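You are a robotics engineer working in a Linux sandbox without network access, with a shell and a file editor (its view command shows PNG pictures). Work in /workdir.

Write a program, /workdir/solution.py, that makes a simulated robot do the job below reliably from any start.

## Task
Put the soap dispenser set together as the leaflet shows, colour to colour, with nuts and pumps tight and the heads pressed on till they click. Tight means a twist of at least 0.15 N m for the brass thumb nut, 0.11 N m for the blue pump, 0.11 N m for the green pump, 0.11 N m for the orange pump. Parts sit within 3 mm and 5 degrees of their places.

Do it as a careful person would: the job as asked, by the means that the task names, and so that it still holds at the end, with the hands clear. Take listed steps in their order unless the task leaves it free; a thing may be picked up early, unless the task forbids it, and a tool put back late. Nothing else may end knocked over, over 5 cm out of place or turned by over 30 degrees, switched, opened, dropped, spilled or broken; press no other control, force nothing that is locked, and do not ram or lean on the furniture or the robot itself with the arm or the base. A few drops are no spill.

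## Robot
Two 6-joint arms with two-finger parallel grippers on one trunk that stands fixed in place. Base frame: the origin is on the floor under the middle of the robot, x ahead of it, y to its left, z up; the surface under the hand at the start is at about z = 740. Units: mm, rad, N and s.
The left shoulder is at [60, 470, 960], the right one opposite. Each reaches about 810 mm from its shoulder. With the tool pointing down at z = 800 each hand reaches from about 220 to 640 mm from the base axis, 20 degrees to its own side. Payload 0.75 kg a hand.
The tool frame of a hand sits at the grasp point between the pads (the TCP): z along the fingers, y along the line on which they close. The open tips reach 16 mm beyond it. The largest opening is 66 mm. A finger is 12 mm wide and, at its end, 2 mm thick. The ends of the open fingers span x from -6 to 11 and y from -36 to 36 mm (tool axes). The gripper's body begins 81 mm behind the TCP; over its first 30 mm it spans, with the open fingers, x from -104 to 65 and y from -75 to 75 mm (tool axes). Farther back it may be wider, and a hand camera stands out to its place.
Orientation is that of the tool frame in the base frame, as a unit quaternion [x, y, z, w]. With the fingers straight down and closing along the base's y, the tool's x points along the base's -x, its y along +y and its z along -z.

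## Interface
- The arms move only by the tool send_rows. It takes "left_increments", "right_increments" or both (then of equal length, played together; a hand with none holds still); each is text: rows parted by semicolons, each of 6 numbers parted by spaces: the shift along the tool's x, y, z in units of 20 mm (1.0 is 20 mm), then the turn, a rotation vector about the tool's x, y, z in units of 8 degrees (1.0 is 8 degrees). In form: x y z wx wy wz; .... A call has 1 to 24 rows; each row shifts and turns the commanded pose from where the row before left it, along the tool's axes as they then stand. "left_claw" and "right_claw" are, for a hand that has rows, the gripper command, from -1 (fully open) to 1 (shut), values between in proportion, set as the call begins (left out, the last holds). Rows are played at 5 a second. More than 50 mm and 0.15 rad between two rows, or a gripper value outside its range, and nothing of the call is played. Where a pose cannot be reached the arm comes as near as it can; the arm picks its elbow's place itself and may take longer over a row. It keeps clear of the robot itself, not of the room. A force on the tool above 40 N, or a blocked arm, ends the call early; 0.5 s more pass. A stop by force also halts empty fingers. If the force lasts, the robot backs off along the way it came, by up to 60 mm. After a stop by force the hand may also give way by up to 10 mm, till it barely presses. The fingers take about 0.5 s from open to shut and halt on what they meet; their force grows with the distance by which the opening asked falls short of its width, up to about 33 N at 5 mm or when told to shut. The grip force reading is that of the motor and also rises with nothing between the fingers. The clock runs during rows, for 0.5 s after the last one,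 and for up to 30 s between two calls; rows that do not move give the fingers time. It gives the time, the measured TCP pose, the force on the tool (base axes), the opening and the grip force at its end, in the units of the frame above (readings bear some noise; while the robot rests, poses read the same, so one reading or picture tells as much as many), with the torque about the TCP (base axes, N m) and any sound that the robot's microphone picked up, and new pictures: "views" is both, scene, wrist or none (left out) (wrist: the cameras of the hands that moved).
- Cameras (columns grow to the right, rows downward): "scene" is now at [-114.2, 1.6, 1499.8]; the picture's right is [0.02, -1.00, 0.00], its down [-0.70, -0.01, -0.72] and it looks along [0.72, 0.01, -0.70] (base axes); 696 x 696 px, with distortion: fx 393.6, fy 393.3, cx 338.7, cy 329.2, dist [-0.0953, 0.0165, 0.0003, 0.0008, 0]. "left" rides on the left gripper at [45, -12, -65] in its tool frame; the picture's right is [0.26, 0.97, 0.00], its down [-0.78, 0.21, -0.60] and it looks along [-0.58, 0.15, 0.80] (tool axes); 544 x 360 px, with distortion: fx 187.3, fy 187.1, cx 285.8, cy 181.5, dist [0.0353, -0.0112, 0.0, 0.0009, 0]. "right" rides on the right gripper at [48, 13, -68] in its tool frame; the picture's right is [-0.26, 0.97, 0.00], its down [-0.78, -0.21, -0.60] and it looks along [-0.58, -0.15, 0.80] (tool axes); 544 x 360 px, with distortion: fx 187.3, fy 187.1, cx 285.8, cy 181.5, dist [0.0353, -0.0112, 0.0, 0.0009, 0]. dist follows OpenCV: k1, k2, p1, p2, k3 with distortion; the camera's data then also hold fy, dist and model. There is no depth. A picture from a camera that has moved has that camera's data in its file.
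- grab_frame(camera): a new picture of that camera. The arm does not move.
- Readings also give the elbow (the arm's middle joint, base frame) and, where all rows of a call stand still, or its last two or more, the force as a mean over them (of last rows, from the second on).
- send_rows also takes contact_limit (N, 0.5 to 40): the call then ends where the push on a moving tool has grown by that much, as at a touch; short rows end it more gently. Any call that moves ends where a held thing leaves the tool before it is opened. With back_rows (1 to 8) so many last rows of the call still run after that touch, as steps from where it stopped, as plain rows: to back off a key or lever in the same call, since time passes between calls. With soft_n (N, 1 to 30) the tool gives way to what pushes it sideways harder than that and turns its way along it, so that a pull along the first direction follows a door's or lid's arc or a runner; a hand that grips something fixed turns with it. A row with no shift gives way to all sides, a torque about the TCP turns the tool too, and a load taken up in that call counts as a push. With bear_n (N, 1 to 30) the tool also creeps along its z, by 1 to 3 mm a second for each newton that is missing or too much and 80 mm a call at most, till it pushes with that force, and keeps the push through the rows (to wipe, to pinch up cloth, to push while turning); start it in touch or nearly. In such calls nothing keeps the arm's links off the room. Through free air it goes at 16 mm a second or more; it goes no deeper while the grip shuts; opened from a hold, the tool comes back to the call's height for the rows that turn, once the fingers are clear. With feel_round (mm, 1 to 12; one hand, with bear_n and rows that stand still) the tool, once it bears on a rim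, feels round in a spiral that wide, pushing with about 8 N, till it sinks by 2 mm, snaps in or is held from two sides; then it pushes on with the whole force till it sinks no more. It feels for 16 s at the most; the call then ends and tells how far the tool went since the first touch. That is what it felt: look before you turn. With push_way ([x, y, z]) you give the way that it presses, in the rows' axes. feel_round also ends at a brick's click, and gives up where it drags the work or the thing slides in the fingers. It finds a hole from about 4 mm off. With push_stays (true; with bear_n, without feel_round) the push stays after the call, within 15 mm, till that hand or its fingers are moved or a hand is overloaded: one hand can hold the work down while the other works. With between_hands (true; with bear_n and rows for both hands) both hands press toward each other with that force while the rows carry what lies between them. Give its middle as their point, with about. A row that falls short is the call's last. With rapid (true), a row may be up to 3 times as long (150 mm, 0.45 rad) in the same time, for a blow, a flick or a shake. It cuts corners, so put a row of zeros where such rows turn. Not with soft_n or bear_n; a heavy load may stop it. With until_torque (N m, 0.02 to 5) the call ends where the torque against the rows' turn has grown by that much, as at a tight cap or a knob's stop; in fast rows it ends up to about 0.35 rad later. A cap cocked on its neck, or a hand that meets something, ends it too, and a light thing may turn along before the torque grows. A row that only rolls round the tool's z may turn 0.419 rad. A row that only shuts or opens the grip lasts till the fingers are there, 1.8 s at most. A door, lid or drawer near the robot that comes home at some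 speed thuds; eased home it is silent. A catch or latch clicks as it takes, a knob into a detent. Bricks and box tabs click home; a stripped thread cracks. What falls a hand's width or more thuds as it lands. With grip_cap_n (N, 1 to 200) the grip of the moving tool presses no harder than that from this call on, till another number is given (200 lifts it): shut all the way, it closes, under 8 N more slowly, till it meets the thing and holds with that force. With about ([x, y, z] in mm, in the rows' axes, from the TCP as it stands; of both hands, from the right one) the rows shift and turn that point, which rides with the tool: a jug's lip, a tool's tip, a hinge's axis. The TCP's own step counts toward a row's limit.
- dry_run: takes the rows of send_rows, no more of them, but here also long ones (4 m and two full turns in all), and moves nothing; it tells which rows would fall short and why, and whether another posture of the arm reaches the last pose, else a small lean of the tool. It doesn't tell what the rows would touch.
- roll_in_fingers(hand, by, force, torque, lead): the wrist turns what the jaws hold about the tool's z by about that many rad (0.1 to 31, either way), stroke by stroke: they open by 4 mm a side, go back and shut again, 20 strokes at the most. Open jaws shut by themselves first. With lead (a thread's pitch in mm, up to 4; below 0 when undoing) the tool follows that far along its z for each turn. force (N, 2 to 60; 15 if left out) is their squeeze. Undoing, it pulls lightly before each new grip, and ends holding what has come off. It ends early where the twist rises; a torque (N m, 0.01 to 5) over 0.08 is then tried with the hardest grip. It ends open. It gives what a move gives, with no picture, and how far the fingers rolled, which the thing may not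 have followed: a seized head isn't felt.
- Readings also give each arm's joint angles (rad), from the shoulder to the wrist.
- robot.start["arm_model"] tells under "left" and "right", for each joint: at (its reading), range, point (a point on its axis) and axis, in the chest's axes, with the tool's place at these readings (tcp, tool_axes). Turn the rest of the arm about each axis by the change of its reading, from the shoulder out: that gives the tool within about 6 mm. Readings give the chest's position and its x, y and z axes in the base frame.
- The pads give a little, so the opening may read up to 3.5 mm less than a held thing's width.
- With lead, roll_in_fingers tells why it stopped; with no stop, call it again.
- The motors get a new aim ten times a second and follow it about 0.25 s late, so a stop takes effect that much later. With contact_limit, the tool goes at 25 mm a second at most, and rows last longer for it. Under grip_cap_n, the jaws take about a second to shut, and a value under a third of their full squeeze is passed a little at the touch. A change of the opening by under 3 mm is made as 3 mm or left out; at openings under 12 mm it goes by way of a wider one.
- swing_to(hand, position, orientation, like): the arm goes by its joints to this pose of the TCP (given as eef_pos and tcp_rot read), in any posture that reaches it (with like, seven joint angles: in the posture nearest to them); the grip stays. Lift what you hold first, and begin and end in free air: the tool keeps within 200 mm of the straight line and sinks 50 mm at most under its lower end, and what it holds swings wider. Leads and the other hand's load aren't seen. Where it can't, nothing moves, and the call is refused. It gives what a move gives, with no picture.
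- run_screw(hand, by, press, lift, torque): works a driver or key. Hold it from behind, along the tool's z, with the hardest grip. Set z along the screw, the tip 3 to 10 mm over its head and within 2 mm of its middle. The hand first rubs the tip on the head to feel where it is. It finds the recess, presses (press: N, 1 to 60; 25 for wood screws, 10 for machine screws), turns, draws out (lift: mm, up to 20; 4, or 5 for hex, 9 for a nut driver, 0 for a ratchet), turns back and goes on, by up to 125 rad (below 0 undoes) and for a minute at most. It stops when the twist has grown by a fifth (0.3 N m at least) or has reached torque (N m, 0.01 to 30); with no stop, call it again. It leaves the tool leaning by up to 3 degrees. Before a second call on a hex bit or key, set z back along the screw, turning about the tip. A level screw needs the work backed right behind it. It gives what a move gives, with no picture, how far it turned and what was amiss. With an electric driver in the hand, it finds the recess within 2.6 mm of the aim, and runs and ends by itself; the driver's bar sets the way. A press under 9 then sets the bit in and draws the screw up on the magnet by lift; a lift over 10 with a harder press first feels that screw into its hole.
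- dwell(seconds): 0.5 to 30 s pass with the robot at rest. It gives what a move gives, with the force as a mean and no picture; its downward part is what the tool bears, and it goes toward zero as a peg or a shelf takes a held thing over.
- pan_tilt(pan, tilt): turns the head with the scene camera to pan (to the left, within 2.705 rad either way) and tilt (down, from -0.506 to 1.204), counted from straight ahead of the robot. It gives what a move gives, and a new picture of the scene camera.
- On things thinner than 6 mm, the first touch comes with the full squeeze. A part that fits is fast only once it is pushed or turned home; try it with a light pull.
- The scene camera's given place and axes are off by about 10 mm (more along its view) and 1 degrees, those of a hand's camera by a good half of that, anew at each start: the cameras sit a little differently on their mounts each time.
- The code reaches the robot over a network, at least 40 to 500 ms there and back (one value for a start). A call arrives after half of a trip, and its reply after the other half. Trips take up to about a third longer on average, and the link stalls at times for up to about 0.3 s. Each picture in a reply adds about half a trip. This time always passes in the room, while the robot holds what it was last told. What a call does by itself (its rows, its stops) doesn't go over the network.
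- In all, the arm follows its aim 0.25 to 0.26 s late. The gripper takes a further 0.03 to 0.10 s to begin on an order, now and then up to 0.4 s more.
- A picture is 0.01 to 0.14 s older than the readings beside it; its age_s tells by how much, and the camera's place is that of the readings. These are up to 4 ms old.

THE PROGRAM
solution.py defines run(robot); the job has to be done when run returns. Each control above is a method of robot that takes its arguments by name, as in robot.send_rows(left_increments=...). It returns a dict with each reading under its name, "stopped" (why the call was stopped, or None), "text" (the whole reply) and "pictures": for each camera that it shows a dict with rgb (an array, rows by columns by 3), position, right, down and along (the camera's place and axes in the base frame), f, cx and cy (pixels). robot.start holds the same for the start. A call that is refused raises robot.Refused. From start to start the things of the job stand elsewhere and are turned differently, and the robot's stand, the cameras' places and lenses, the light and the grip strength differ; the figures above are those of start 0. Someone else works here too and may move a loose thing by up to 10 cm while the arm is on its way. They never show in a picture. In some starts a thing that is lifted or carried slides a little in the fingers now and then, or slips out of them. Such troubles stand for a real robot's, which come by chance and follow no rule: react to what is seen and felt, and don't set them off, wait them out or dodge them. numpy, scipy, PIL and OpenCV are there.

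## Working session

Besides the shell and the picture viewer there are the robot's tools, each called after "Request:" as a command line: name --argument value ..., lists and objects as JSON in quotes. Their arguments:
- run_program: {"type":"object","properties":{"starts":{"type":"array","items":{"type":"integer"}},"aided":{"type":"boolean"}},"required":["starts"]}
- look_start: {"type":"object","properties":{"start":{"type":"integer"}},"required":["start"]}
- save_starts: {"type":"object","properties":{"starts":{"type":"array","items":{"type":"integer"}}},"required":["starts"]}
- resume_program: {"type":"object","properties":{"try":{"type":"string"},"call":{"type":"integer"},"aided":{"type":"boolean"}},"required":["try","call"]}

Start 0 reads:
time: 0.0
left_eef_pos: [329.9, 124.8, 984.2]
left_tcp_rot: [0.003, 1.0, 0.006, -0.005]
left_wrist_force: [0.2, -0.6, 0.4]
left_ft_torque: [0.03, 0.01, -0.02]
left_finger_gap: 66.1
left_finger_force: 0.2
left_joint angles: [0.908, 0.297, 0.0, 1.426, 0.002, 1.435, 0.901]
left_elbow: [148.8, 356.0, 1229.0]
right_eef_pos: [314.6, -160.3, 1086.7]
right_tcp_rot: [-0.002, 1.0, -0.006, -0.004]
right_wrist_force: [-0.2, 0.4, -0.4]
right_ft_torque: [0.01, 0.01, -0.01]
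right_finger_gap: 66.1
right_finger_force: 0.1
right_joint angles: [0.883, 0.161, 0.0, 1.278, -0.002, 1.719, 0.88]
right_elbow: [128.1, -387.8, 1246.9]
chest position: [-0.1, -0.2, 960.1]
chest axes: [[1.0, -0.0002, 0.0], [0.0002, 1.0, 0.0], [0.0, 0.0, 1.0]]
head pan, tilt: [0.017, 0.77]
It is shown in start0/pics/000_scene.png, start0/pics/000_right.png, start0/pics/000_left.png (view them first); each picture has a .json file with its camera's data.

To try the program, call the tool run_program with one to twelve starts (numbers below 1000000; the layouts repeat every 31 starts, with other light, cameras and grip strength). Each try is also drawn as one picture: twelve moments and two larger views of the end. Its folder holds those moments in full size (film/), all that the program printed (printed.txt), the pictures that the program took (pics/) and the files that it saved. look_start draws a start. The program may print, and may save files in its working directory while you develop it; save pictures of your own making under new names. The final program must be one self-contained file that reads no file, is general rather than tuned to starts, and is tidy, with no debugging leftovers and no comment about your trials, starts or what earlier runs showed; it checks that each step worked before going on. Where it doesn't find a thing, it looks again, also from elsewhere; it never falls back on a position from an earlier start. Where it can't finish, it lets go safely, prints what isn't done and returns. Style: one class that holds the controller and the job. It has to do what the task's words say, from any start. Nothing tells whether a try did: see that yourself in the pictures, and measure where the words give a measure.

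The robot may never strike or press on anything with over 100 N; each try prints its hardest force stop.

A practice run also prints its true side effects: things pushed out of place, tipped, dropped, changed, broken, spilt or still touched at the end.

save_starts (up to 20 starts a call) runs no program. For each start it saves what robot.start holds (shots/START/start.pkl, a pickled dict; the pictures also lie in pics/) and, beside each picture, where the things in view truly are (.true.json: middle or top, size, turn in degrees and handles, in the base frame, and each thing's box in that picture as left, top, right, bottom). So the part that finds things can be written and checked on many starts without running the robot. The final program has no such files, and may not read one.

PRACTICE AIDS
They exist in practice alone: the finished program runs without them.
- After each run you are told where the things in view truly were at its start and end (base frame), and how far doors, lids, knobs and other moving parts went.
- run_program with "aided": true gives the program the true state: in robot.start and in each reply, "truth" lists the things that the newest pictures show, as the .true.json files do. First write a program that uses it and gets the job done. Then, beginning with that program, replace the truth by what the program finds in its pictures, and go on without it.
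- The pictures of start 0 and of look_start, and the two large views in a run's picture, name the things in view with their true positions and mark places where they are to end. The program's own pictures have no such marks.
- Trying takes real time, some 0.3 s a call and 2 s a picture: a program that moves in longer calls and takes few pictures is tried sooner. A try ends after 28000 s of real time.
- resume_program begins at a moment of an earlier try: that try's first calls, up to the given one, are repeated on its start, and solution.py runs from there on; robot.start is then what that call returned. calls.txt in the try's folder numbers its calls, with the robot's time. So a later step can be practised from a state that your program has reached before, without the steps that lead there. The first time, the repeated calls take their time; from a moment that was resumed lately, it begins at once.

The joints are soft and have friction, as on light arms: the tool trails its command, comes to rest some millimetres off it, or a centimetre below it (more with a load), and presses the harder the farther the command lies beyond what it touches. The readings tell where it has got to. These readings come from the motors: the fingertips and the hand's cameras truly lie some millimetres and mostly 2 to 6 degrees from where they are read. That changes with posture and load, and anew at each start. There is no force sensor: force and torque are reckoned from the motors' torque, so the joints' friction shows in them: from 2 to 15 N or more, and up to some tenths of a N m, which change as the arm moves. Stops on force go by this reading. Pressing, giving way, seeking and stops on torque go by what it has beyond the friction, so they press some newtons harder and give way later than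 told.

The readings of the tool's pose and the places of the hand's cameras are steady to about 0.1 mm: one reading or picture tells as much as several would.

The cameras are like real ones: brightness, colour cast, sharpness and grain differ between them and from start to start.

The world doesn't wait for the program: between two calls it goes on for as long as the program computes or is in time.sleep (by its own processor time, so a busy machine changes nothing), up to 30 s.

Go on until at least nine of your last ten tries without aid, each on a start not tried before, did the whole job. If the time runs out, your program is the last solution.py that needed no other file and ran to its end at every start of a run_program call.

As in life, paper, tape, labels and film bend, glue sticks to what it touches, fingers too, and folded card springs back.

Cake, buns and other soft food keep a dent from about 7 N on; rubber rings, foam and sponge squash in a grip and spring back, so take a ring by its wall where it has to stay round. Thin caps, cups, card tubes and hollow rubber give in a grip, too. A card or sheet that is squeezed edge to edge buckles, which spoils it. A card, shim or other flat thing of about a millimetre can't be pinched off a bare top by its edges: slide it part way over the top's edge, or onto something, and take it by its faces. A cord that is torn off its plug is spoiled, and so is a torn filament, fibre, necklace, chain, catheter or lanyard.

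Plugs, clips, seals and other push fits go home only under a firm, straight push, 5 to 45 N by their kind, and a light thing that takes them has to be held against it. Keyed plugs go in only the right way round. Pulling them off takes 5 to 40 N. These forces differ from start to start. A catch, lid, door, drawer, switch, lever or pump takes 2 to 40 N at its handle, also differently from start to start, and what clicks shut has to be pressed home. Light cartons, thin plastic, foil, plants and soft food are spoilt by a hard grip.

```bash
cd /workdir; ls -laR . | head -50; cat start0/pics/*.json; nproc; free -g; python3 -c "import cv2, scipy, numpy; print(cv2.__version__, scipy.__version__, numpy.__version__)"; python3 --version; pip list 2>/dev/null
```

```text
.:
total 16
drwxr-xr-x  4 agent agent 4096 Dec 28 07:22 .
drwxr-xr-x 22 root  root  4096 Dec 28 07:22 ..
drwxr-xr-x  2 agent agent 4096 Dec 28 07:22 pics
drwxr-xr-x  3 agent agent 4096 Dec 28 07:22 start0

./pics:
total 8
drwxr-xr-x 2 agent agent 4096 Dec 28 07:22 .
drwxr-xr-x 4 agent agent 4096 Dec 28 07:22 ..

./start0:
total 12
drwxr-xr-x 3 agent agent 4096 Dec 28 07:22 .
drwxr-xr-x 4 agent agent 4096 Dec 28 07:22 ..
drwxr-xr-x 2 agent agent 4096 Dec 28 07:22 pics

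./start0/pics:
total 1180
drwxr-xr-x 2 agent agent   4096 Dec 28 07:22 .
drwxr-xr-x 3 agent agent   4096 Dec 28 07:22 ..
-rw-r--r-- 1 agent agent    269 Jan  1  1970 000_left.json
-rw-r--r-- 1 agent agent 281735 Jan  1  1970 000_left.png
-rw-r--r-- 1 agent agent    274 Jan  1  1970 000_right.json
-rw-r--r-- 1 agent agent 264327 Jan  1  1970 000_right.png
-rw-r--r-- 1 agent agent    270 Jan  1  1970 000_scene.json
-rw-r--r-- 1 agent agent 638710 Jan  1  1970 000_scene.png
{"position": [284.7, 113.3, 1048.7], "right": [-0.2511, 0.9679, 0.0137], "down": [0.7832, 0.1949, 0.5905], "along": [0.5688, 0.159, -0.8069], "f": 187.3, "cx": 285.8, "cy": 181.5, "fy": 187.1, "dist": [0.0353, -0.0112, 0.0, 0.0009, 0], "model": "radial", "age_s": 0.05}{"position": [267.5, -147.2, 1155.9], "right": [0.2525, 0.9675, -0.0147], "down": [0.7815, -0.1949, 0.5928], "along": [0.5706, -0.1611, -0.8052], "f": 187.3, "cx": 285.8, "cy": 181.5, "fy": 187.1, "dist": [0.0353, -0.0112, 0.0, 0.0009, 0], "model": "radial", "age_s": 0.028}{"position": [-114.2, 1.6, 1499.8], "right": [0.0176, -0.9998, 0.0], "down": [-0.6959, -0.0122, -0.718], "along": [0.7179, 0.0126, -0.696], "f": 393.6, "cx": 338.7, "cy": 329.2, "fy": 393.3, "dist": [-0.0953, 0.0165, 0.0003, 0.0008, 0], "model": "radial", "age_s": 0.04}2
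               total        used        free      shared  buff/cache   available
Mem:               3           0           3           0           0           3
Swap:              0           0           0
4.12.0 1.16.1 2.3.5
Python 3.13.15
```

View /workdir/start0/pics/000_scene.png

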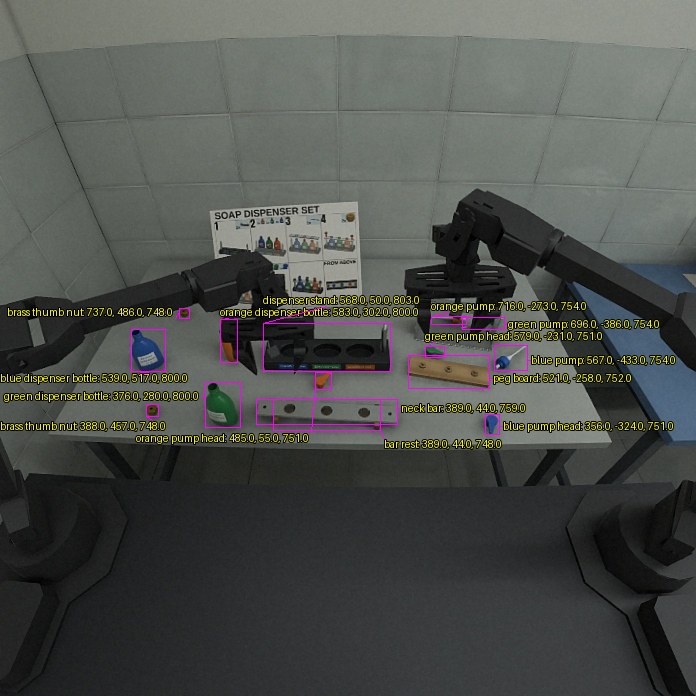

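View /workdir/start0/pics/000_right.png

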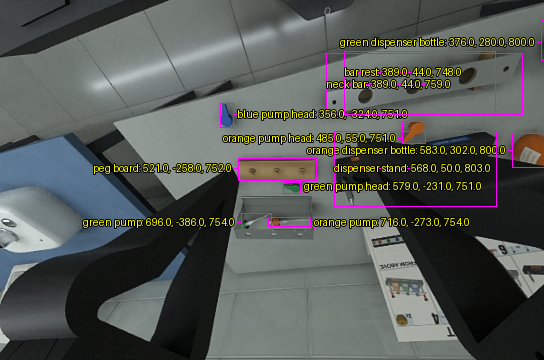

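View /workdir/start0/pics/000_left.png

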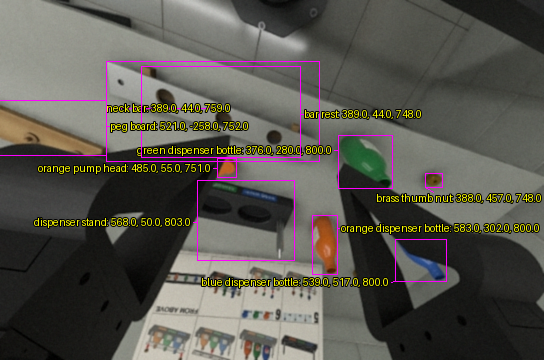

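Request:
save_starts --starts '[0,1,2,3,4,5,6,7,8,9,10,11,12,13,14,15,16,17,18,19]'

```text
shots/0: start.pkl, pics/000_scene.true.json, pics/000_right.true.json, pics/000_left.true.json
shots/1: start.pkl, pics/000_scene.true.json, pics/000_right.true.json, pics/000_left.true.json
shots/2: start.pkl, pics/000_scene.true.json, pics/000_right.true.json, pics/000_left.true.json
shots/3: start.pkl, pics/000_scene.true.json, pics/000_right.true.json, pics/000_left.true.json
shots/4: start.pkl, pics/000_scene.true.json, pics/000_right.true.json, pics/000_left.true.json
shots/5: start.pkl, pics/000_scene.true.json, pics/000_right.true.json, pics/000_left.true.json
shots/6: start.pkl, pics/000_scene.true.json, pics/000_right.true.json, pics/000_left.true.json
shots/7: start.pkl, pics/000_scene.true.json, pics/000_right.true.json, pics/000_left.true.json
shots/8: start.pkl, pics/000_scene.true.json, pics/000_right.true.json, pics/000_left.true.json
shots/9: start.pkl, pics/000_scene.true.json, pics/000_right.true.json, pics/000_left.true.json
shots/10: start.pkl, pics/000_scene.true.json, pics/000_right.true.json, pics/000_left.true.json
shots/11: start.pkl, pics/000_scene.true.json, pics/000_right.true.json, pics/000_left.true.json
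shots/12: start.pkl, pics/000_scene.true.json, pics/000_right.true.json, pics/000_left.true.json
shots/13: start.pkl, pics/000_scene.true.json, pics/000_right.true.json, pics/000_left.true.json
shots/14: start.pkl, pics/000_scene.true.json, pics/000_right.true.json, pics/000_left.true.json
shots/15: start.pkl, pics/000_scene.true.json, pics/000_right.true.json, pics/000_left.true.json
shots/16: start.pkl, pics/000_scene.true.json, pics/000_right.true.json, pics/000_left.true.json
shots/17: start.pkl, pics/000_scene.true.json, pics/000_right.true.json, pics/000_left.true.json
shots/18: start.pkl, pics/000_scene.true.json, pics/000_right.true.json, pics/000_left.true.json
shots/19: start.pkl, pics/000_scene.true.json, pics/000_right.true.json, pics/000_left.true.json
```

```bash
cd /workdir; ls -la shots/0 shots/0/pics; cat shots/0/pics/000_scene.true.json; echo; python3 -c "
import pickle
s=pickle.load(open('shots/0/start.pkl','rb'))
for k,v in s.items():
    if k=='pictures':
        for c,p in v.items(): print(c,{a:(b if a!='rgb' else b.shape) for a,b in p.items()})
    else: print(k,':',repr(v))
"
```

```text
shots/0:
total 2584
drwxr-xr-x  3 agent agent    4096 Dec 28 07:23 .
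drwxr-xr-x 22 agent agent    4096 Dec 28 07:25 ..
drwxr-xr-x  2 agent agent    4096 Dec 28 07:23 pics
-rw-r--r--  1 agent agent 2633372 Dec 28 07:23 start.pkl

shots/0/pics:
total 1200
drwxr-xr-x 2 agent agent   4096 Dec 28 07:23 .
drwxr-xr-x 3 agent agent   4096 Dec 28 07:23 ..
-rw-r--r-- 1 agent agent    269 Jan  1  1970 000_left.json
-rw-r--r-- 1 agent agent 279504 Jan  1  1970 000_left.png
-rw-r--r-- 1 agent agent   2461 Jan  1  1970 000_left.true.json
-rw-r--r-- 1 agent agent    274 Jan  1  1970 000_right.json
-rw-r--r-- 1 agent agent 255127 Jan  1  1970 000_right.png
-rw-r--r-- 1 agent agent   2517 Jan  1  1970 000_right.true.json
-rw-r--r-- 1 agent agent    270 Jan  1  1970 000_scene.json
-rw-r--r-- 1 agent agent 652554 Jan  1  1970 000_scene.png
-rw-r--r-- 1 agent agent   2637 Jan  1  1970 000_scene.true.json
{"time_s": 0.0, "things": [{"name": "neck bar", "centre": [389.0, 44.0, 759.0], "size": [316.0, 42.0, 6.0], "yaw": -93.0, "tilt": 0, "foot_top_z": [756.0, 762.0], "box": [256, 399, 397, 424]}, {"name": "blue dispenser bottle", "centre": [539.0, 517.0, 800.0], "size": [70.0, 48.0, 120.0], "yaw": 118.0, "tilt": 0, "foot_top_z": [740.0, 860.0], "box": [131, 329, 165, 371]}, {"name": "green dispenser bottle", "centre": [376.0, 280.0, 800.0], "size": [70.0, 48.0, 120.0], "yaw": -103.0, "tilt": 0, "foot_top_z": [740.0, 860.0], "box": [205, 382, 240, 427]}, {"name": "orange dispenser bottle", "centre": [583.0, 302.0, 800.0], "size": [70.0, 48.0, 120.0], "yaw": 9.0, "tilt": 0, "foot_top_z": [740.0, 860.0], "box": [220, 319, 237, 362]}, {"name": "brass thumb nut", "centre": [737.0, 486.0, 748.0], "size": [24.0, 24.0, 17.0], "yaw": -136.0, "tilt": 0, "foot_top_z": [740.0, 757.0], "box": [179, 308, 189, 318]}, {"name": "brass thumb nut", "centre": [388.0, 457.0, 748.0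], "size": [24.0, 24.0, 17.0], "yaw": 48.0, "tilt": 0, "foot_top_z": [740.0, 757.0], "box": [146, 404, 158, 416]}, {"name": "blue pump", "centre": [567.0, -433.0, 754.0], "size": [30.0, 30.0, 136.0], "yaw": -52.0, "tilt": 88, "foot_top_z": [736.0, 771.0], "box": [494, 345, 527, 370]}, {"name": "blue pump head", "centre": [356.0, -324.0, 751.0], "size": [26.0, 49.0, 23.0], "yaw": -108.0, "tilt": 0, "foot_top_z": [740.0, 763.0], "box": [485, 414, 499, 434]}, {"name": "green pump", "centre": [696.0, -386.0, 754.0], "size": [30.0, 30.0, 136.0], "yaw": 108.0, "tilt": 88, "foot_top_z": [736.0, 771.0], "box": [462, 317, 504, 329]}, {"name": "green pump head", "centre": [579.0, -231.0, 751.0], "size": [26.0, 49.0, 23.0], "yaw": -28.0, "tilt": 0, "foot_top_z": [740.0, 763.0], "box": [425, 346, 444, 357]}, {"name": "orange pump", "centre": [716.0, -273.0, 754.0], "size": [30.0, 30.0, 136.0], "yaw": 82.0, "tilt": 88, "foot_top_z": [736.0, 771.0], "box": [431, 316, 466, 324]}, {"name": "orange pump head", "centre": [485.0, 55.0, 751.0], "size": [26.0, 49.0, 23.0], "yaw": 49.0, "tilt": 0, "foot_top_z": [740.0, 763.0], "box": [315, 372, 331, 389]}, {"name": "bar rest", "centre": [389.0, 44.0, 748.0], "size": [240.0, 60.0, 16.0], "yaw": -93.0, "tilt": 0, "foot_top_z": [740.0, 756.0], "box": [273, 399, 380, 430]}, {"name": "dispenser stand", "centre": [568.0, 50.0, 803.0], "size": [320.0, 85.0, 126.0], "yaw": -90.0, "tilt": 0, "foot_top_z": [740.0, 865.0], "box": [263, 323, 390, 371]}, {"name": "peg board", "centre": [521.0, -258.0, 752.0], "size": [200.0, 60.0, 24.0], "yaw": -102.0, "tilt": 0, "foot_top_z": [740.0, 764.0], "box": [408, 355, 489, 388]}]}
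stopped : None
text : 'time: 0.0\nleft_eef_pos: [329.9, 124.8, 984.2]\nleft_tcp_rot: [0.003, 1.0, 0.006, -0.005]\nleft_wrist_force: [0.2, -0.6, 0.4]\nleft_ft_torque: [0.03, 0.01, -0.02]\nleft_finger_gap: 66.1\nleft_finger_force: 0.2\nleft_joint angles: [0.908, 0.297, 0.0, 1.426, 0.002, 1.435, 0.901]\nleft_elbow: [148.8, 356.0, 1229.0]\nright_eef_pos: [314.6, -160.3, 1086.7]\nright_tcp_rot: [-0.002, 1.0, -0.006, -0.004]\nright_wrist_force: [-0.2, 0.4, -0.4]\nright_ft_torque: [0.01, 0.01, -0.01]\nright_finger_gap: 66.1\nright_finger_force: 0.1\nright_joint angles: [0.883, 0.161, 0.0, 1.278, -0.002, 1.719, 0.88]\nright_elbow: [128.1, -387.8, 1246.9]\nchest position: [-0.1, -0.2, 960.1]\nchest axes: [[1.0, -0.0002, 0.0], [0.0002, 1.0, 0.0], [0.0, 0.0, 1.0]]\nhead pan, tilt: [0.017, 0.77]'
time : 0.0
left_eef_pos : [329.9, 124.8, 984.2]
left_tcp_rot : [0.003, 1.0, 0.006, -0.005]
left_wrist_force : [0.2, -0.6, 0.4]
left_ft_torque : [0.03, 0.01, -0.02]
left_finger_gap : 66.1
left_finger_force : 0.2
left_joint angles : [0.908, 0.297, 0.0, 1.426, 0.002, 1.435, 0.901]
left_elbow : [148.8, 356.0, 1229.0]
right_eef_pos : [314.6, -160.3, 1086.7]
right_tcp_rot : [-0.002, 1.0, -0.006, -0.004]
right_wrist_force : [-0.2, 0.4, -0.4]
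right_ft_torque : [0.01, 0.01, -0.01]
right_finger_gap : 66.1
right_finger_force : 0.1
right_joint angles : [0.883, 0.161, 0.0, 1.278, -0.002, 1.719, 0.88]
right_elbow : [128.1, -387.8, 1246.9]
chest position : [-0.1, -0.2, 960.1]
chest axes : [[1.0, -0.0002, 0.0], [0.0002, 1.0, 0.0], [0.0, 0.0, 1.0]]
head pan, tilt : [0.017, 0.77]
scene {'position': array([-114.2,    1.6, 1499.8]), 'right': array([ 0.0176, -0.9998,  0.    ]), 'down': array([-0.6959, -0.0122, -0.718 ]), 'along': array([ 0.7179,  0.0126, -0.696 ]), 'f': 393.6, 'cx': 338.7, 'cy': 329.2, 'fy': 393.3, 'dist': array([-0.0953,  0.0165,  0.0003,  0.0008,  0.    ]), 'model': 'radial', 'age_s': 0.04, 'rgb': (696, 696, 3)}
right {'position': array([ 267.5, -147.2, 1155.9]), 'right': array([ 0.2525,  0.9675, -0.0147]), 'down': array([ 0.7815, -0.1949,  0.5928]), 'along': array([ 0.5706, -0.1611, -0.8052]), 'f': 187.3, 'cx': 285.8, 'cy': 181.5, 'fy': 187.1, 'dist': array([ 0.0353, -0.0112,  0.    ,  0.0009,  0.    ]), 'model': 'radial', 'age_s': 0.028, 'rgb': (360, 544, 3)}
left {'position': array([ 284.7,  113.3, 1048.7]), 'right': array([-0.2511,  0.9679,  0.0137]), 'down': array([0.7832, 0.1949, 0.5905]), 'along': array([ 0.5688,  0.159 , -0.8069]), 'f': 187.3, 'cx': 285.8, 'cy': 181.5, 'fy': 187.1, 'dist': array([ 0.0353, -0.0112,  0.    ,  0.0009,  0.    ]), 'model': 'radial', 'age_s': 0.05, 'rgb': (360, 544, 3)}
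arm_model : {'left': {'at': [0.90705, 0.29723, 0.0, 1.42524, 0.00157, 1.43518, 0.90129], 'range': [[-3.05433, 3.05433], [-1.81514, 1.22173], [0.0, 0.0], [0.03491, 3.10669], [-3.05433, 3.05433], [-1.8326, 2.19911], [-3.05433, 3.05433]], 'point': [[60.0, 470.0, -48.0], [60.0, 470.0, 0.0], [60.0, 470.0, 0.0], [149.2, 355.9, 269.4], [271.0, 200.2, 239.2], [331.9, 122.3, 224.0], [330.7, 123.6, 119.3]], 'axis': [[0.0, 0.0, -1.0], [0.7877, 0.616, 0.0], [0.0, 0.0, 0.0], [0.7877, 0.616, 0.0], [-0.609, 0.7787, 0.1512], [0.7876, 0.6162, -0.0016], [0.0112, -0.0118, 0.9999]], 'slides': [False, False, False, False, False, False, False], 'tcp': [329.7, 124.7, 24.3], 'tool_axes': [[-0.9999, 0.0047, 0.0105], [0.0048, 0.9999, 0.0117], [-0.0104, 0.0118, -0.9999]]}, 'right': {'at': [0.88366, 0.16057, 0.0, 1.27723, -0.00122, 1.7188, 0.87895], 'range': [[-3.05433, 3.05433], [-1.81514, 1.22173], [0.0, 0.0], [0.03491, 3.10669], [-3.05433, 3.05433], [-1.8326, 2.19911], [-3.05433, 3.05433]], 'point': [[60.0, -470.0, -48.1], [60.0, -470.0, 0.0], [60.0, -470.0, 0.0], [127.7, -387.5, 286.6], [253.5, -234.2, 313.2], [316.3, -157.6, 326.4], [315.4, -158.9, 221.7]], 'axis': [[0.0, 0.0, 1.0], [-0.773, 0.6344, 0.0], [0.0, 0.0, 0.0], [-0.773, 0.6344, 0.0], [0.6287, 0.7662, 0.1326], [-0.7729, 0.6345, -0.0012], [-0.0086, -0.0123, -0.9999]], 'slides': [False, False, False, False, False, False, False], 'tcp': [314.7, -160.1, 126.7], 'tool_axes': [[-1.0, -0.0037, 0.0078], [-0.0038, 0.9999, -0.0123], [-0.0078, -0.0123, -0.9999]]}}
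```

Request:
save_starts --starts '[20,21,22,23,24,25,26,27,28,29,30]'

```text
shots/20: start.pkl, pics/000_scene.true.json, pics/000_right.true.json, pics/000_left.true.json
shots/21: start.pkl, pics/000_scene.true.json, pics/000_right.true.json, pics/000_left.true.json
shots/22: start.pkl, pics/000_scene.true.json, pics/000_right.true.json, pics/000_left.true.json
shots/23: start.pkl, pics/000_scene.true.json, pics/000_right.true.json, pics/000_left.true.json
shots/24: start.pkl, pics/000_scene.true.json, pics/000_right.true.json, pics/000_left.true.json
shots/25: start.pkl, pics/000_scene.true.json, pics/000_right.true.json, pics/000_left.true.json
shots/26: start.pkl, pics/000_scene.true.json, pics/000_right.true.json, pics/000_left.true.json
shots/27: start.pkl, pics/000_scene.true.json, pics/000_right.true.json, pics/000_left.true.json
shots/28: start.pkl, pics/000_scene.true.json, pics/000_right.true.json, pics/000_left.true.json
shots/29: start.pkl, pics/000_scene.true.json, pics/000_right.true.json, pics/000_left.true.json
shots/30: start.pkl, pics/000_scene.true.json, pics/000_right.true.json, pics/000_left.true.json
```

```bash
cd /workdir; mkdir -p v; cat > crop.py <<'E'
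import sys, cv2
p=sys.argv[1]; x0,y0,x1,y1=map(int,sys.argv[2:6]); s=float(sys.argv[6]); out=sys.argv[7] if len(sys.argv)>7 else 'v/c.png'
im=cv2.imread(p)[y0:y1,x0:x1]
cv2.imwrite(out,cv2.resize(im,None,fx=s,fy=s,interpolation=cv2.INTER_CUBIC))
E
python3 crop.py shots/0/pics/000_scene.png 110 190 560 450 3.2 v/c.png
python3 - <<'E'
import json
for s in range(31):
    th={}
    for c in ['scene','left','right']:
        for t in json.load(open(f'/workdir/shots/{s}/pics/000_{c}.true.json'))['things']:
            th[(t['name'],tuple(t['centre']))]=t
    if s<6:
        print('---',s)
        for k,t in sorted(th.items()): print('  ',t['name'],t['centre'],t['size'],t['yaw'],t['tilt'],t['foot_top_z'])
E
```

```text
--- 0
   bar rest [389.0, 44.0, 748.0] [240.0, 60.0, 16.0] -93.0 0 [740.0, 756.0]
   blue dispenser bottle [539.0, 517.0, 800.0] [70.0, 48.0, 120.0] 118.0 0 [740.0, 860.0]
   blue pump [567.0, -433.0, 754.0] [30.0, 30.0, 136.0] -52.0 88 [736.0, 771.0]
   blue pump head [356.0, -324.0, 751.0] [26.0, 49.0, 23.0] -108.0 0 [740.0, 763.0]
   brass thumb nut [388.0, 457.0, 748.0] [24.0, 24.0, 17.0] 48.0 0 [740.0, 757.0]
   brass thumb nut [737.0, 486.0, 748.0] [24.0, 24.0, 17.0] -136.0 0 [740.0, 757.0]
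   dispenser stand [568.0, 50.0, 803.0] [320.0, 85.0, 126.0] -90.0 0 [740.0, 865.0]
   green dispenser bottle [376.0, 280.0, 800.0] [70.0, 48.0, 120.0] -103.0 0 [740.0, 860.0]
   green pump [696.0, -386.0, 754.0] [30.0, 30.0, 136.0] 108.0 88 [736.0, 771.0]
   green pump head [579.0, -231.0, 751.0] [26.0, 49.0, 23.0] -28.0 0 [740.0, 763.0]
   neck bar [389.0, 44.0, 759.0] [316.0, 42.0, 6.0] -93.0 0 [756.0, 762.0]
   orange dispenser bottle [583.0, 302.0, 800.0] [70.0, 48.0, 120.0] 9.0 0 [740.0, 860.0]
   orange pump [716.0, -273.0, 754.0] [30.0, 30.0, 136.0] 82.0 88 [736.0, 771.0]
   orange pump head [485.0, 55.0, 751.0] [26.0, 49.0, 23.0] 49.0 0 [740.0, 763.0]
   peg board [521.0, -258.0, 752.0] [200.0, 60.0, 24.0] -102.0 0 [740.0, 764.0]
--- 1
   bar rest [312.0, 213.0, 748.0] [240.0, 60.0, 16.0] -93.0 0 [740.0, 756.0]
   blue dispenser bottle [466.0, 618.0, 800.0] [70.0, 48.0, 120.0] -50.0 0 [740.0, 860.0]
   blue pump [363.0, 80.0, 754.0] [30.0, 30.0, 136.0] 106.0 88 [736.0, 771.0]
   blue pump head [579.0, 6.0, 751.0] [26.0, 49.0, 23.0] -129.0 0 [740.0, 763.0]
   brass thumb nut [384.0, 433.0, 748.0] [24.0, 24.0, 17.0] -123.0 0 [740.0, 757.0]
   brass thumb nut [460.0, 496.0, 748.0] [24.0, 24.0, 17.0] -165.0 0 [740.0, 757.0]
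   dispenser stand [468.0, 100.0, 803.0] [320.0, 85.0, 126.0] -90.0 0 [740.0, 865.0]
   green dispenser bottle [600.0, 184.0, 800.0] [70.0, 48.0, 120.0] -137.0 0 [740.0, 860.0]
   green pump [551.0, -62.0, 754.0] [30.0, 30.0, 136.0] -143.0 88 [736.0, 771.0]
   green pump head [373.0, -166.0, 751.0] [26.0, 49.0, 23.0] -20.0 0 [740.0, 763.0]
   neck bar [312.0, 213.0, 759.0] [316.0, 42.0, 6.0] -93.0 0 [756.0, 762.0]
   orange dispenser bottle [297.0, 453.0, 800.0] [70.0, 48.0, 120.0] 111.0 0 [740.0, 860.0]
   orange pump [430.0, -138.0, 754.0] [30.0, 30.0, 136.0] 173.0 88 [731.0, 776.0]
   orange pump head [363.0, -350.0, 751.0] [26.0, 49.0, 23.0] 133.0 0 [740.0, 763.0]
   peg board [331.0, -98.0, 752.0] [200.0, 60.0, 24.0] -93.0 0 [740.0, 764.0]
   pump holder [504.0, -235.0, 794.0] [210.0, 80.0, 108.0] -92.0 0 [740.0, 848.0]
--- 2
   bar rest [313.0, 50.0, 748.0] [240.0, 60.0, 16.0] -90.0 0 [740.0, 756.0]
   blue dispenser bottle [396.0, 351.0, 800.0] [70.0, 48.0, 120.0] 3.0 0 [740.0, 860.0]
   blue pump [545.0, -73.0, 754.0] [30.0, 30.0, 136.0] -104.0 88 [736.0, 771.0]
   blue pump head [264.0, -304.0, 751.0] [26.0, 49.0, 23.0] -155.0 0 [740.0, 763.0]
   brass thumb nut [453.0, 451.0, 748.0] [24.0, 24.0, 17.0] -121.0 0 [740.0, 757.0]
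   brass thumb nut [612.0, 96.0, 748.0] [24.0, 24.0, 17.0] 17.0 0 [740.0, 757.0]
   dispenser stand [468.0, 50.0, 803.0] [320.0, 85.0, 126.0] -90.0 0 [740.0, 865.0]
   green dispenser bottle [271.0, 261.0, 800.0] [70.0, 48.0, 120.0] -144.0 0 [740.0, 860.0]
   green pump [229.0, -151.0, 746.0] [30.0, 30.0, 136.0] 72.0 74 [707.0, 785.0]
   green pump head [408.0, -236.0, 751.0] [26.0, 49.0, 23.0] 3.0 0 [740.0, 763.0]
   neck bar [313.0, 50.0, 759.0] [316.0, 42.0, 6.0] -90.0 0 [756.0, 762.0]
   orange dispenser bottle [270.0, 388.0, 800.0] [70.0, 48.0, 120.0] 152.0 0 [740.0, 860.0]
   orange pump [378.0, -113.0, 755.0] [30.0, 30.0, 136.0] -130.0 89 [739.0, 771.0]
   orange pump head [386.0, 111.0, 751.0] [26.0, 49.0, 23.0] -102.0 0 [740.0, 763.0]
   peg board [348.0, -260.0, 752.0] [200.0, 60.0, 24.0] -90.0 0 [740.0, 764.0]
   pump holder [488.0, -270.0, 794.0] [210.0, 80.0, 108.0] -90.0 0 [740.0, 848.0]
--- 3
   bar rest [359.0, -2.0, 748.0] [240.0, 60.0, 16.0] -85.0 0 [740.0, 756.0]
   blue dispenser bottle [385.0, 362.0, 800.0] [70.0, 48.0, 120.0] 165.0 0 [740.0, 860.0]
   blue pump [467.0, -445.0, 754.0] [30.0, 30.0, 136.0] 159.0 88 [736.0, 771.0]
   blue pump head [312.0, -312.0, 751.0] [26.0, 49.0, 23.0] 105.0 0 [740.0, 763.0]
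   brass thumb nut [561.0, 63.0, 748.0] [24.0, 24.0, 17.0] -33.0 0 [740.0, 757.0]
   brass thumb nut [682.0, 298.0, 748.0] [24.0, 24.0, 17.0] -1.0 0 [740.0, 757.0]
   dispenser stand [468.0, 0.0, 803.0] [320.0, 85.0, 126.0] -90.0 0 [740.0, 865.0]
   green dispenser bottle [291.0, 230.0, 800.0] [70.0, 48.0, 120.0] -59.0 0 [740.0, 860.0]
   green pump [244.0, -137.0, 754.0] [30.0, 30.0, 136.0] -105.0 88 [736.0, 771.0]
   green pump head [581.0, -299.0, 751.0] [26.0, 49.0, 23.0] 99.0 0 [740.0, 763.0]
   neck bar [359.0, -2.0, 759.0] [316.0, 42.0, 6.0] -85.0 0 [756.0, 762.0]
   orange dispenser bottle [440.0, 453.0, 800.0] [70.0, 48.0, 120.0] 100.0 0 [740.0, 860.0]
   orange pump [448.0, -371.0, 758.0] [30.0, 30.0, 136.0] 114.0 88 [740.0, 775.0]
   orange pump head [358.0, -211.0, 751.0] [26.0, 49.0, 23.0] 98.0 0 [740.0, 763.0]
   peg board [347.0, -324.0, 752.0] [200.0, 60.0, 24.0] -88.0 0 [740.0, 764.0]
   pump holder [490.0, -335.0, 794.0] [210.0, 80.0, 108.0] -86.0 0 [740.0, 848.0]
--- 4
   bar rest [344.0, 144.0, 748.0] [240.0, 60.0, 16.0] -99.0 0 [740.0, 756.0]
   blue dispenser bottle [494.0, 442.0, 800.0] [70.0, 48.0, 120.0] -137.0 0 [740.0, 860.0]
   blue pump [703.0, -167.0, 754.0] [30.0, 30.0, 136.0] 2.0 88 [736.0, 771.0]
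   blue pump head [311.0, -130.0, 751.0] [26.0, 49.0, 23.0] -20.0 0 [740.0, 763.0]
   brass thumb nut [339.0, 460.0, 748.0] [24.0, 24.0, 17.0] 77.0 0 [740.0, 757.0]
   brass thumb nut [478.0, 342.0, 748.0] [24.0, 24.0, 17.0] 67.0 0 [740.0, 757.0]
   dispenser stand [518.0, 150.0, 803.0] [320.0, 85.0, 126.0] -90.0 0 [740.0, 865.0]
   green dispenser bottle [705.0, 491.0, 800.0] [70.0, 48.0, 120.0] -24.0 0 [740.0, 860.0]
   green pump [668.0, -116.0, 753.0] [30.0, 30.0, 136.0] -5.0 80 [726.0, 780.0]
   green pump head [313.0, -65.0, 751.0] [26.0, 49.0, 23.0] 65.0 0 [740.0, 763.0]
   neck bar [344.0, 144.0, 759.0] [316.0, 42.0, 6.0] -99.0 0 [756.0, 762.0]
   orange dispenser bottle [356.0, 366.0, 800.0] [70.0, 48.0, 120.0] -91.0 0 [740.0, 860.0]
   orange pump [441.0, 61.0, 754.0] [30.0, 30.0, 136.0] 80.0 88 [736.0, 771.0]
   orange pump head [600.0, 20.0, 751.0] [26.0, 49.0, 23.0] 48.0 0 [740.0, 763.0]
   peg board [398.0, -160.0, 752.0] [200.0, 60.0, 24.0] -90.0 0 [740.0, 764.0]
   pump holder [589.0, -187.0, 794.0] [210.0, 80.0, 108.0] -95.0 0 [740.0, 848.0]
--- 5
   bar rest [302.0, 144.0, 748.0] [240.0, 60.0, 16.0] -76.0 0 [740.0, 756.0]
   blue dispenser bottle [430.0, 312.0, 800.0] [70.0, 48.0, 120.0] 101.0 0 [740.0, 860.0]
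   blue pump [590.0, -279.0, 754.0] [30.0, 30.0, 136.0] -127.0 88 [736.0, 771.0]
   blue pump head [393.0, -432.0, 751.0] [26.0, 49.0, 23.0] 64.0 0 [740.0, 763.0]
   brass thumb nut [264.0, 363.0, 748.0] [24.0, 24.0, 17.0] 23.0 0 [740.0, 757.0]
   brass thumb nut [583.0, 161.0, 748.0] [24.0, 24.0, 17.0] 94.0 0 [740.0, 757.0]
   dispenser stand [468.0, 50.0, 803.0] [320.0, 85.0, 126.0] -90.0 0 [740.0, 865.0]
   green dispenser bottle [545.0, 374.0, 800.0] [70.0, 48.0, 120.0] 24.0 0 [740.0, 860.0]
   green pump [547.0, -63.0, 754.0] [30.0, 30.0, 136.0] -102.0 88 [736.0, 771.0]
   green pump head [275.0, -195.0, 751.0] [26.0, 49.0, 23.0] -87.0 0 [740.0, 763.0]
   neck bar [302.0, 144.0, 759.0] [316.0, 42.0, 6.0] -76.0 0 [756.0, 762.0]
   orange dispenser bottle [317.0, 514.0, 800.0] [70.0, 48.0, 120.0] 99.0 0 [740.0, 860.0]
   orange pump [415.0, -189.0, 757.0] [30.0, 30.0, 136.0] 178.0 87 [739.0, 776.0]
   orange pump head [255.0, -310.0, 751.0] [26.0, 49.0, 23.0] -101.0 0 [740.0, 763.0]
   peg board [348.0, -260.0, 752.0] [200.0, 60.0, 24.0] -90.0 0 [740.0, 764.0]
   pump holder [482.0, -301.0, 794.0] [210.0, 80.0, 108.0] -92.0 0 [740.0, 848.0]
```

View /workdir/v/c.png

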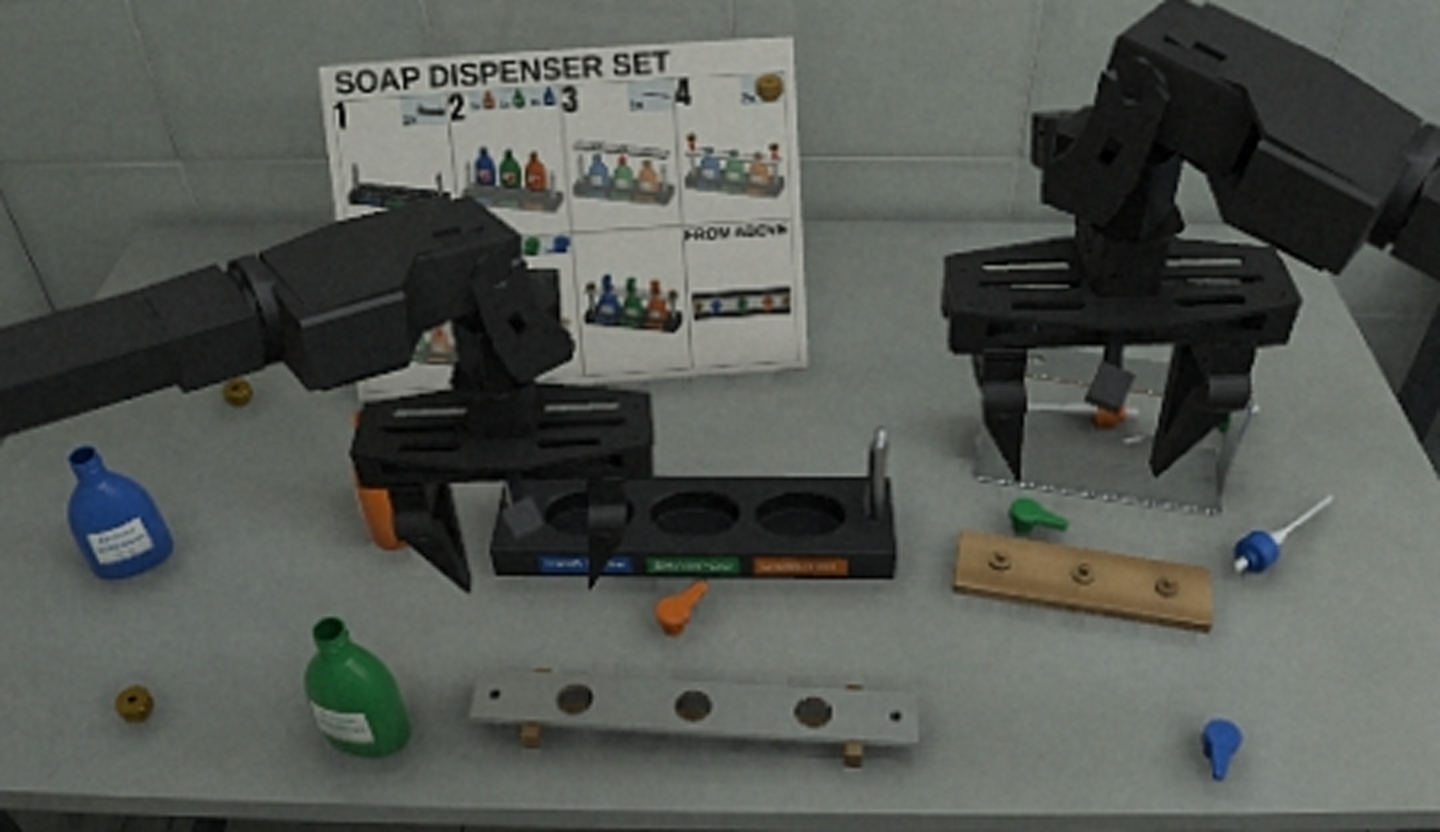

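```bash
cd /workdir; python3 - <<'E'
import cv2, numpy as np
ims=[cv2.resize(cv2.imread(f'shots/{s}/pics/000_scene.png')[170:520,50:650],None,fx=1.5,fy=1.5,interpolation=cv2.INTER_CUBIC) for s in range(1,7)]
cv2.imwrite('v/m.png',np.vstack([np.hstack(ims[i:i+2]) for i in range(0,6,2)]))
E
```

```text
(no output)
```

View /workdir/v/m.png

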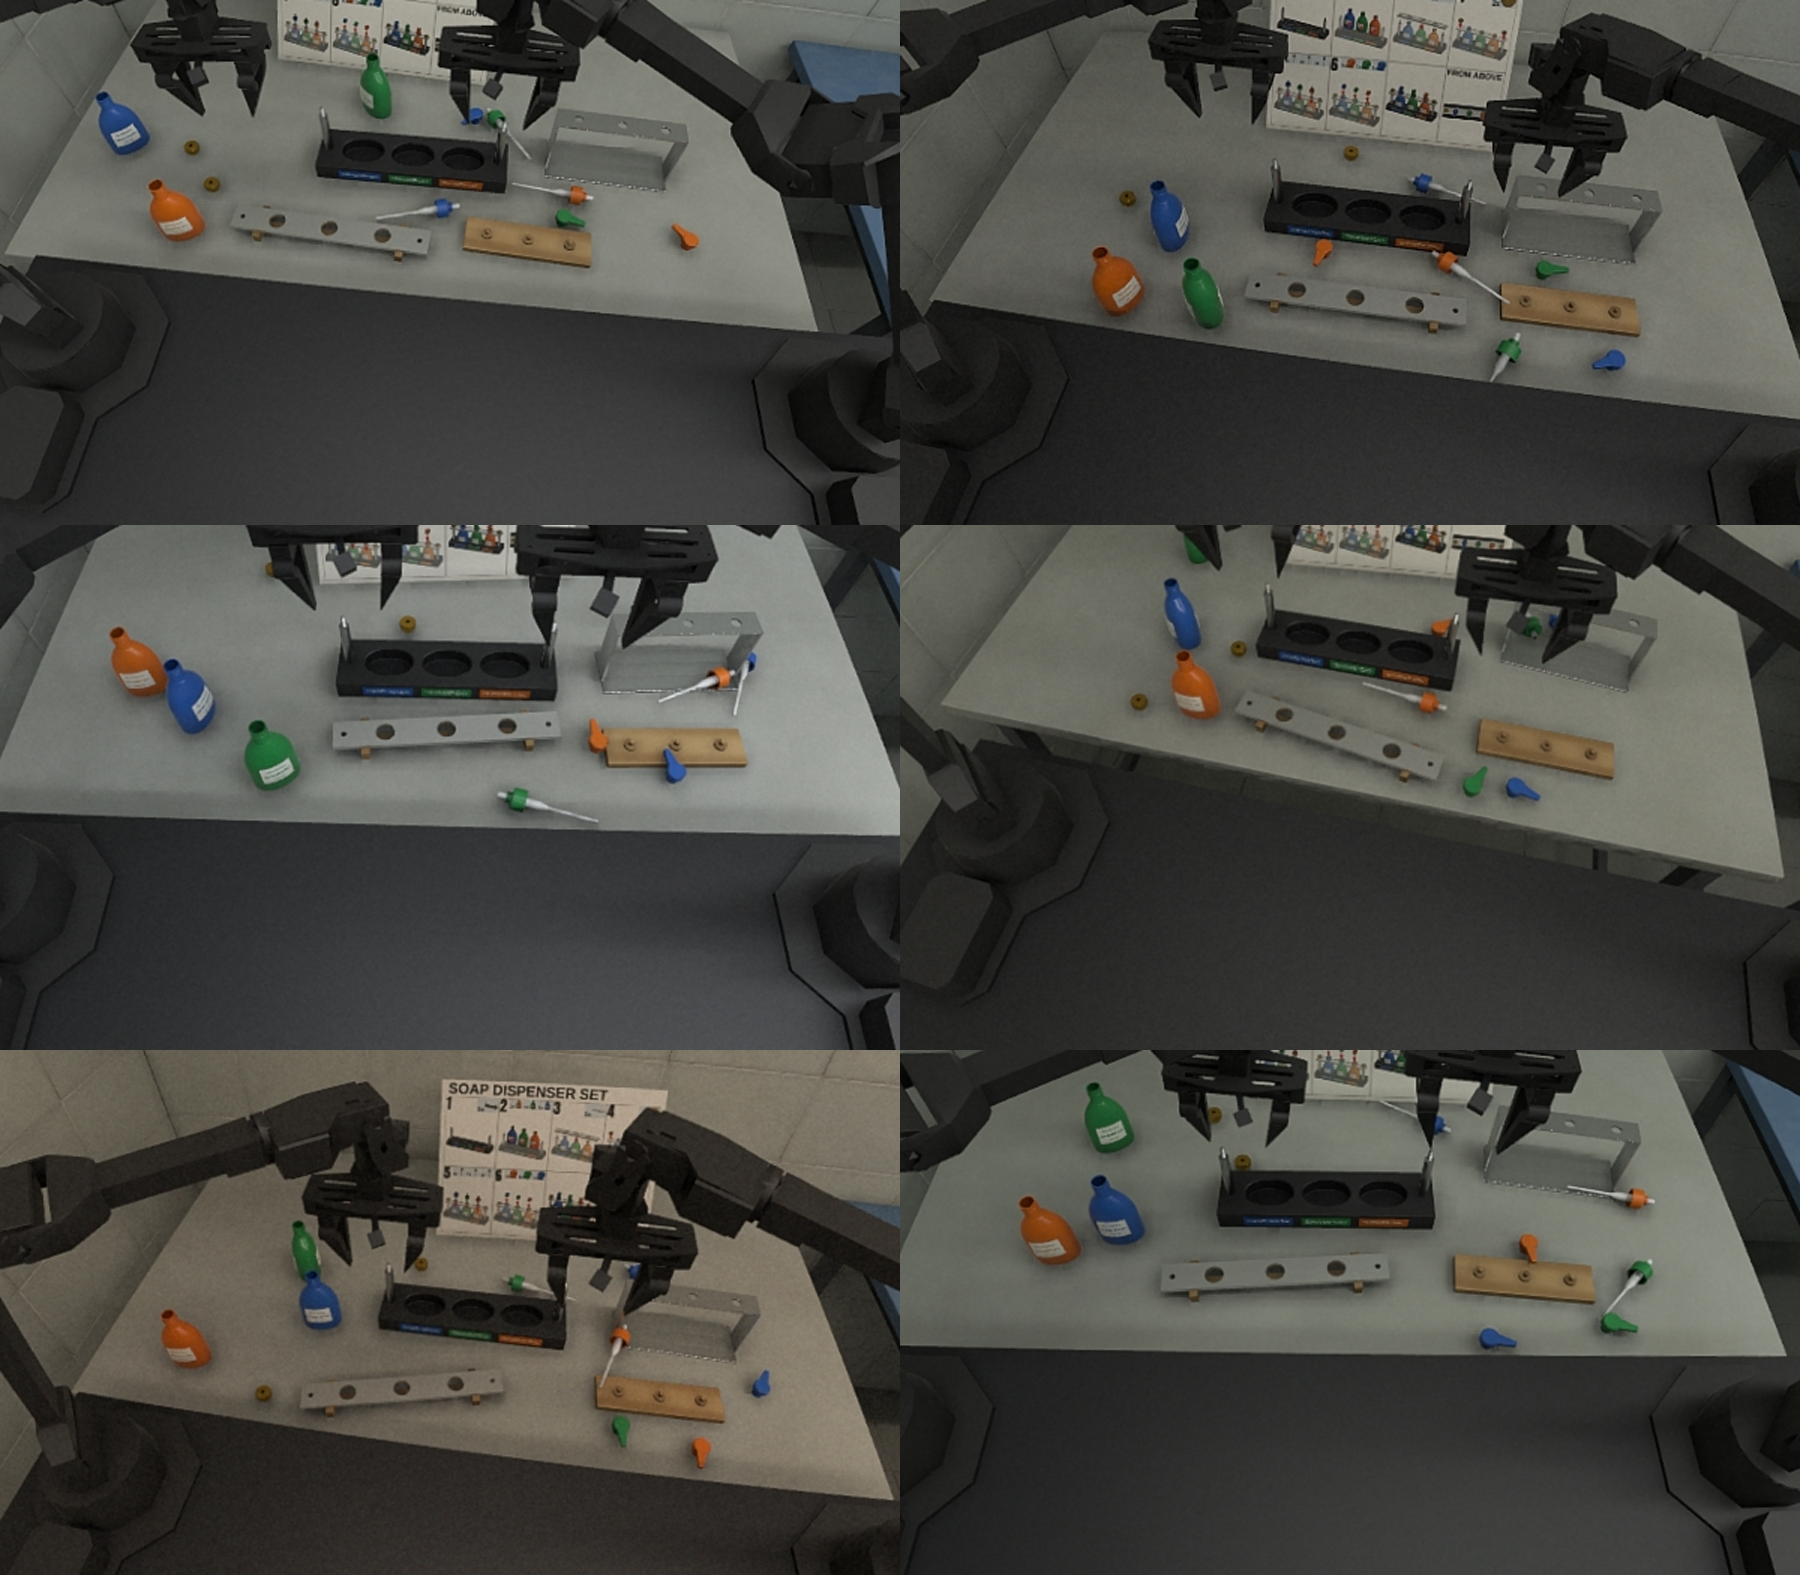

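Request:
look_start --start 2

```text
time: 0.0
left_eef_pos: [403.5, 226.3, 1012.6]
left_tcp_rot: [0.001, 1.0, 0.004, -0.005]
left_wrist_force: [-0.3, 0.9, -0.6]
left_ft_torque: [0.03, 0.04, -0.02]
left_finger_gap: 66.0
left_finger_force: 0.1
left_joint angles: [0.618, 0.225, 0.0, 1.436, 0.0, 1.496, 0.614]
left_elbow: [161.9, 398.1, 1239.0]
right_eef_pos: [386.7, -154.8, 961.1]
right_tcp_rot: [-0.002, 1.0, -0.006, -0.006]
right_wrist_force: [0.0, 0.0, 0.1]
right_ft_torque: [-0.01, -0.01, 0.02]
right_finger_gap: 66.0
right_finger_force: 0.1
right_joint angles: [0.768, 0.365, 0.0, 1.401, 0.0, 1.393, 0.763]
right_elbow: [177.1, -357.0, 1219.0]
chest position: [0.1, 0.1, 959.9]
chest axes: [[1.0, 0.0, 0.0], [0.0, 1.0, 0.0], [0.0, 0.0, 1.0]]
head pan, tilt: [0.162, 0.916]
pictures: runs/003_start2/pics/000_scene.png, runs/003_start2/pics/000_right.png, runs/003_start2/pics/000_left.png
```

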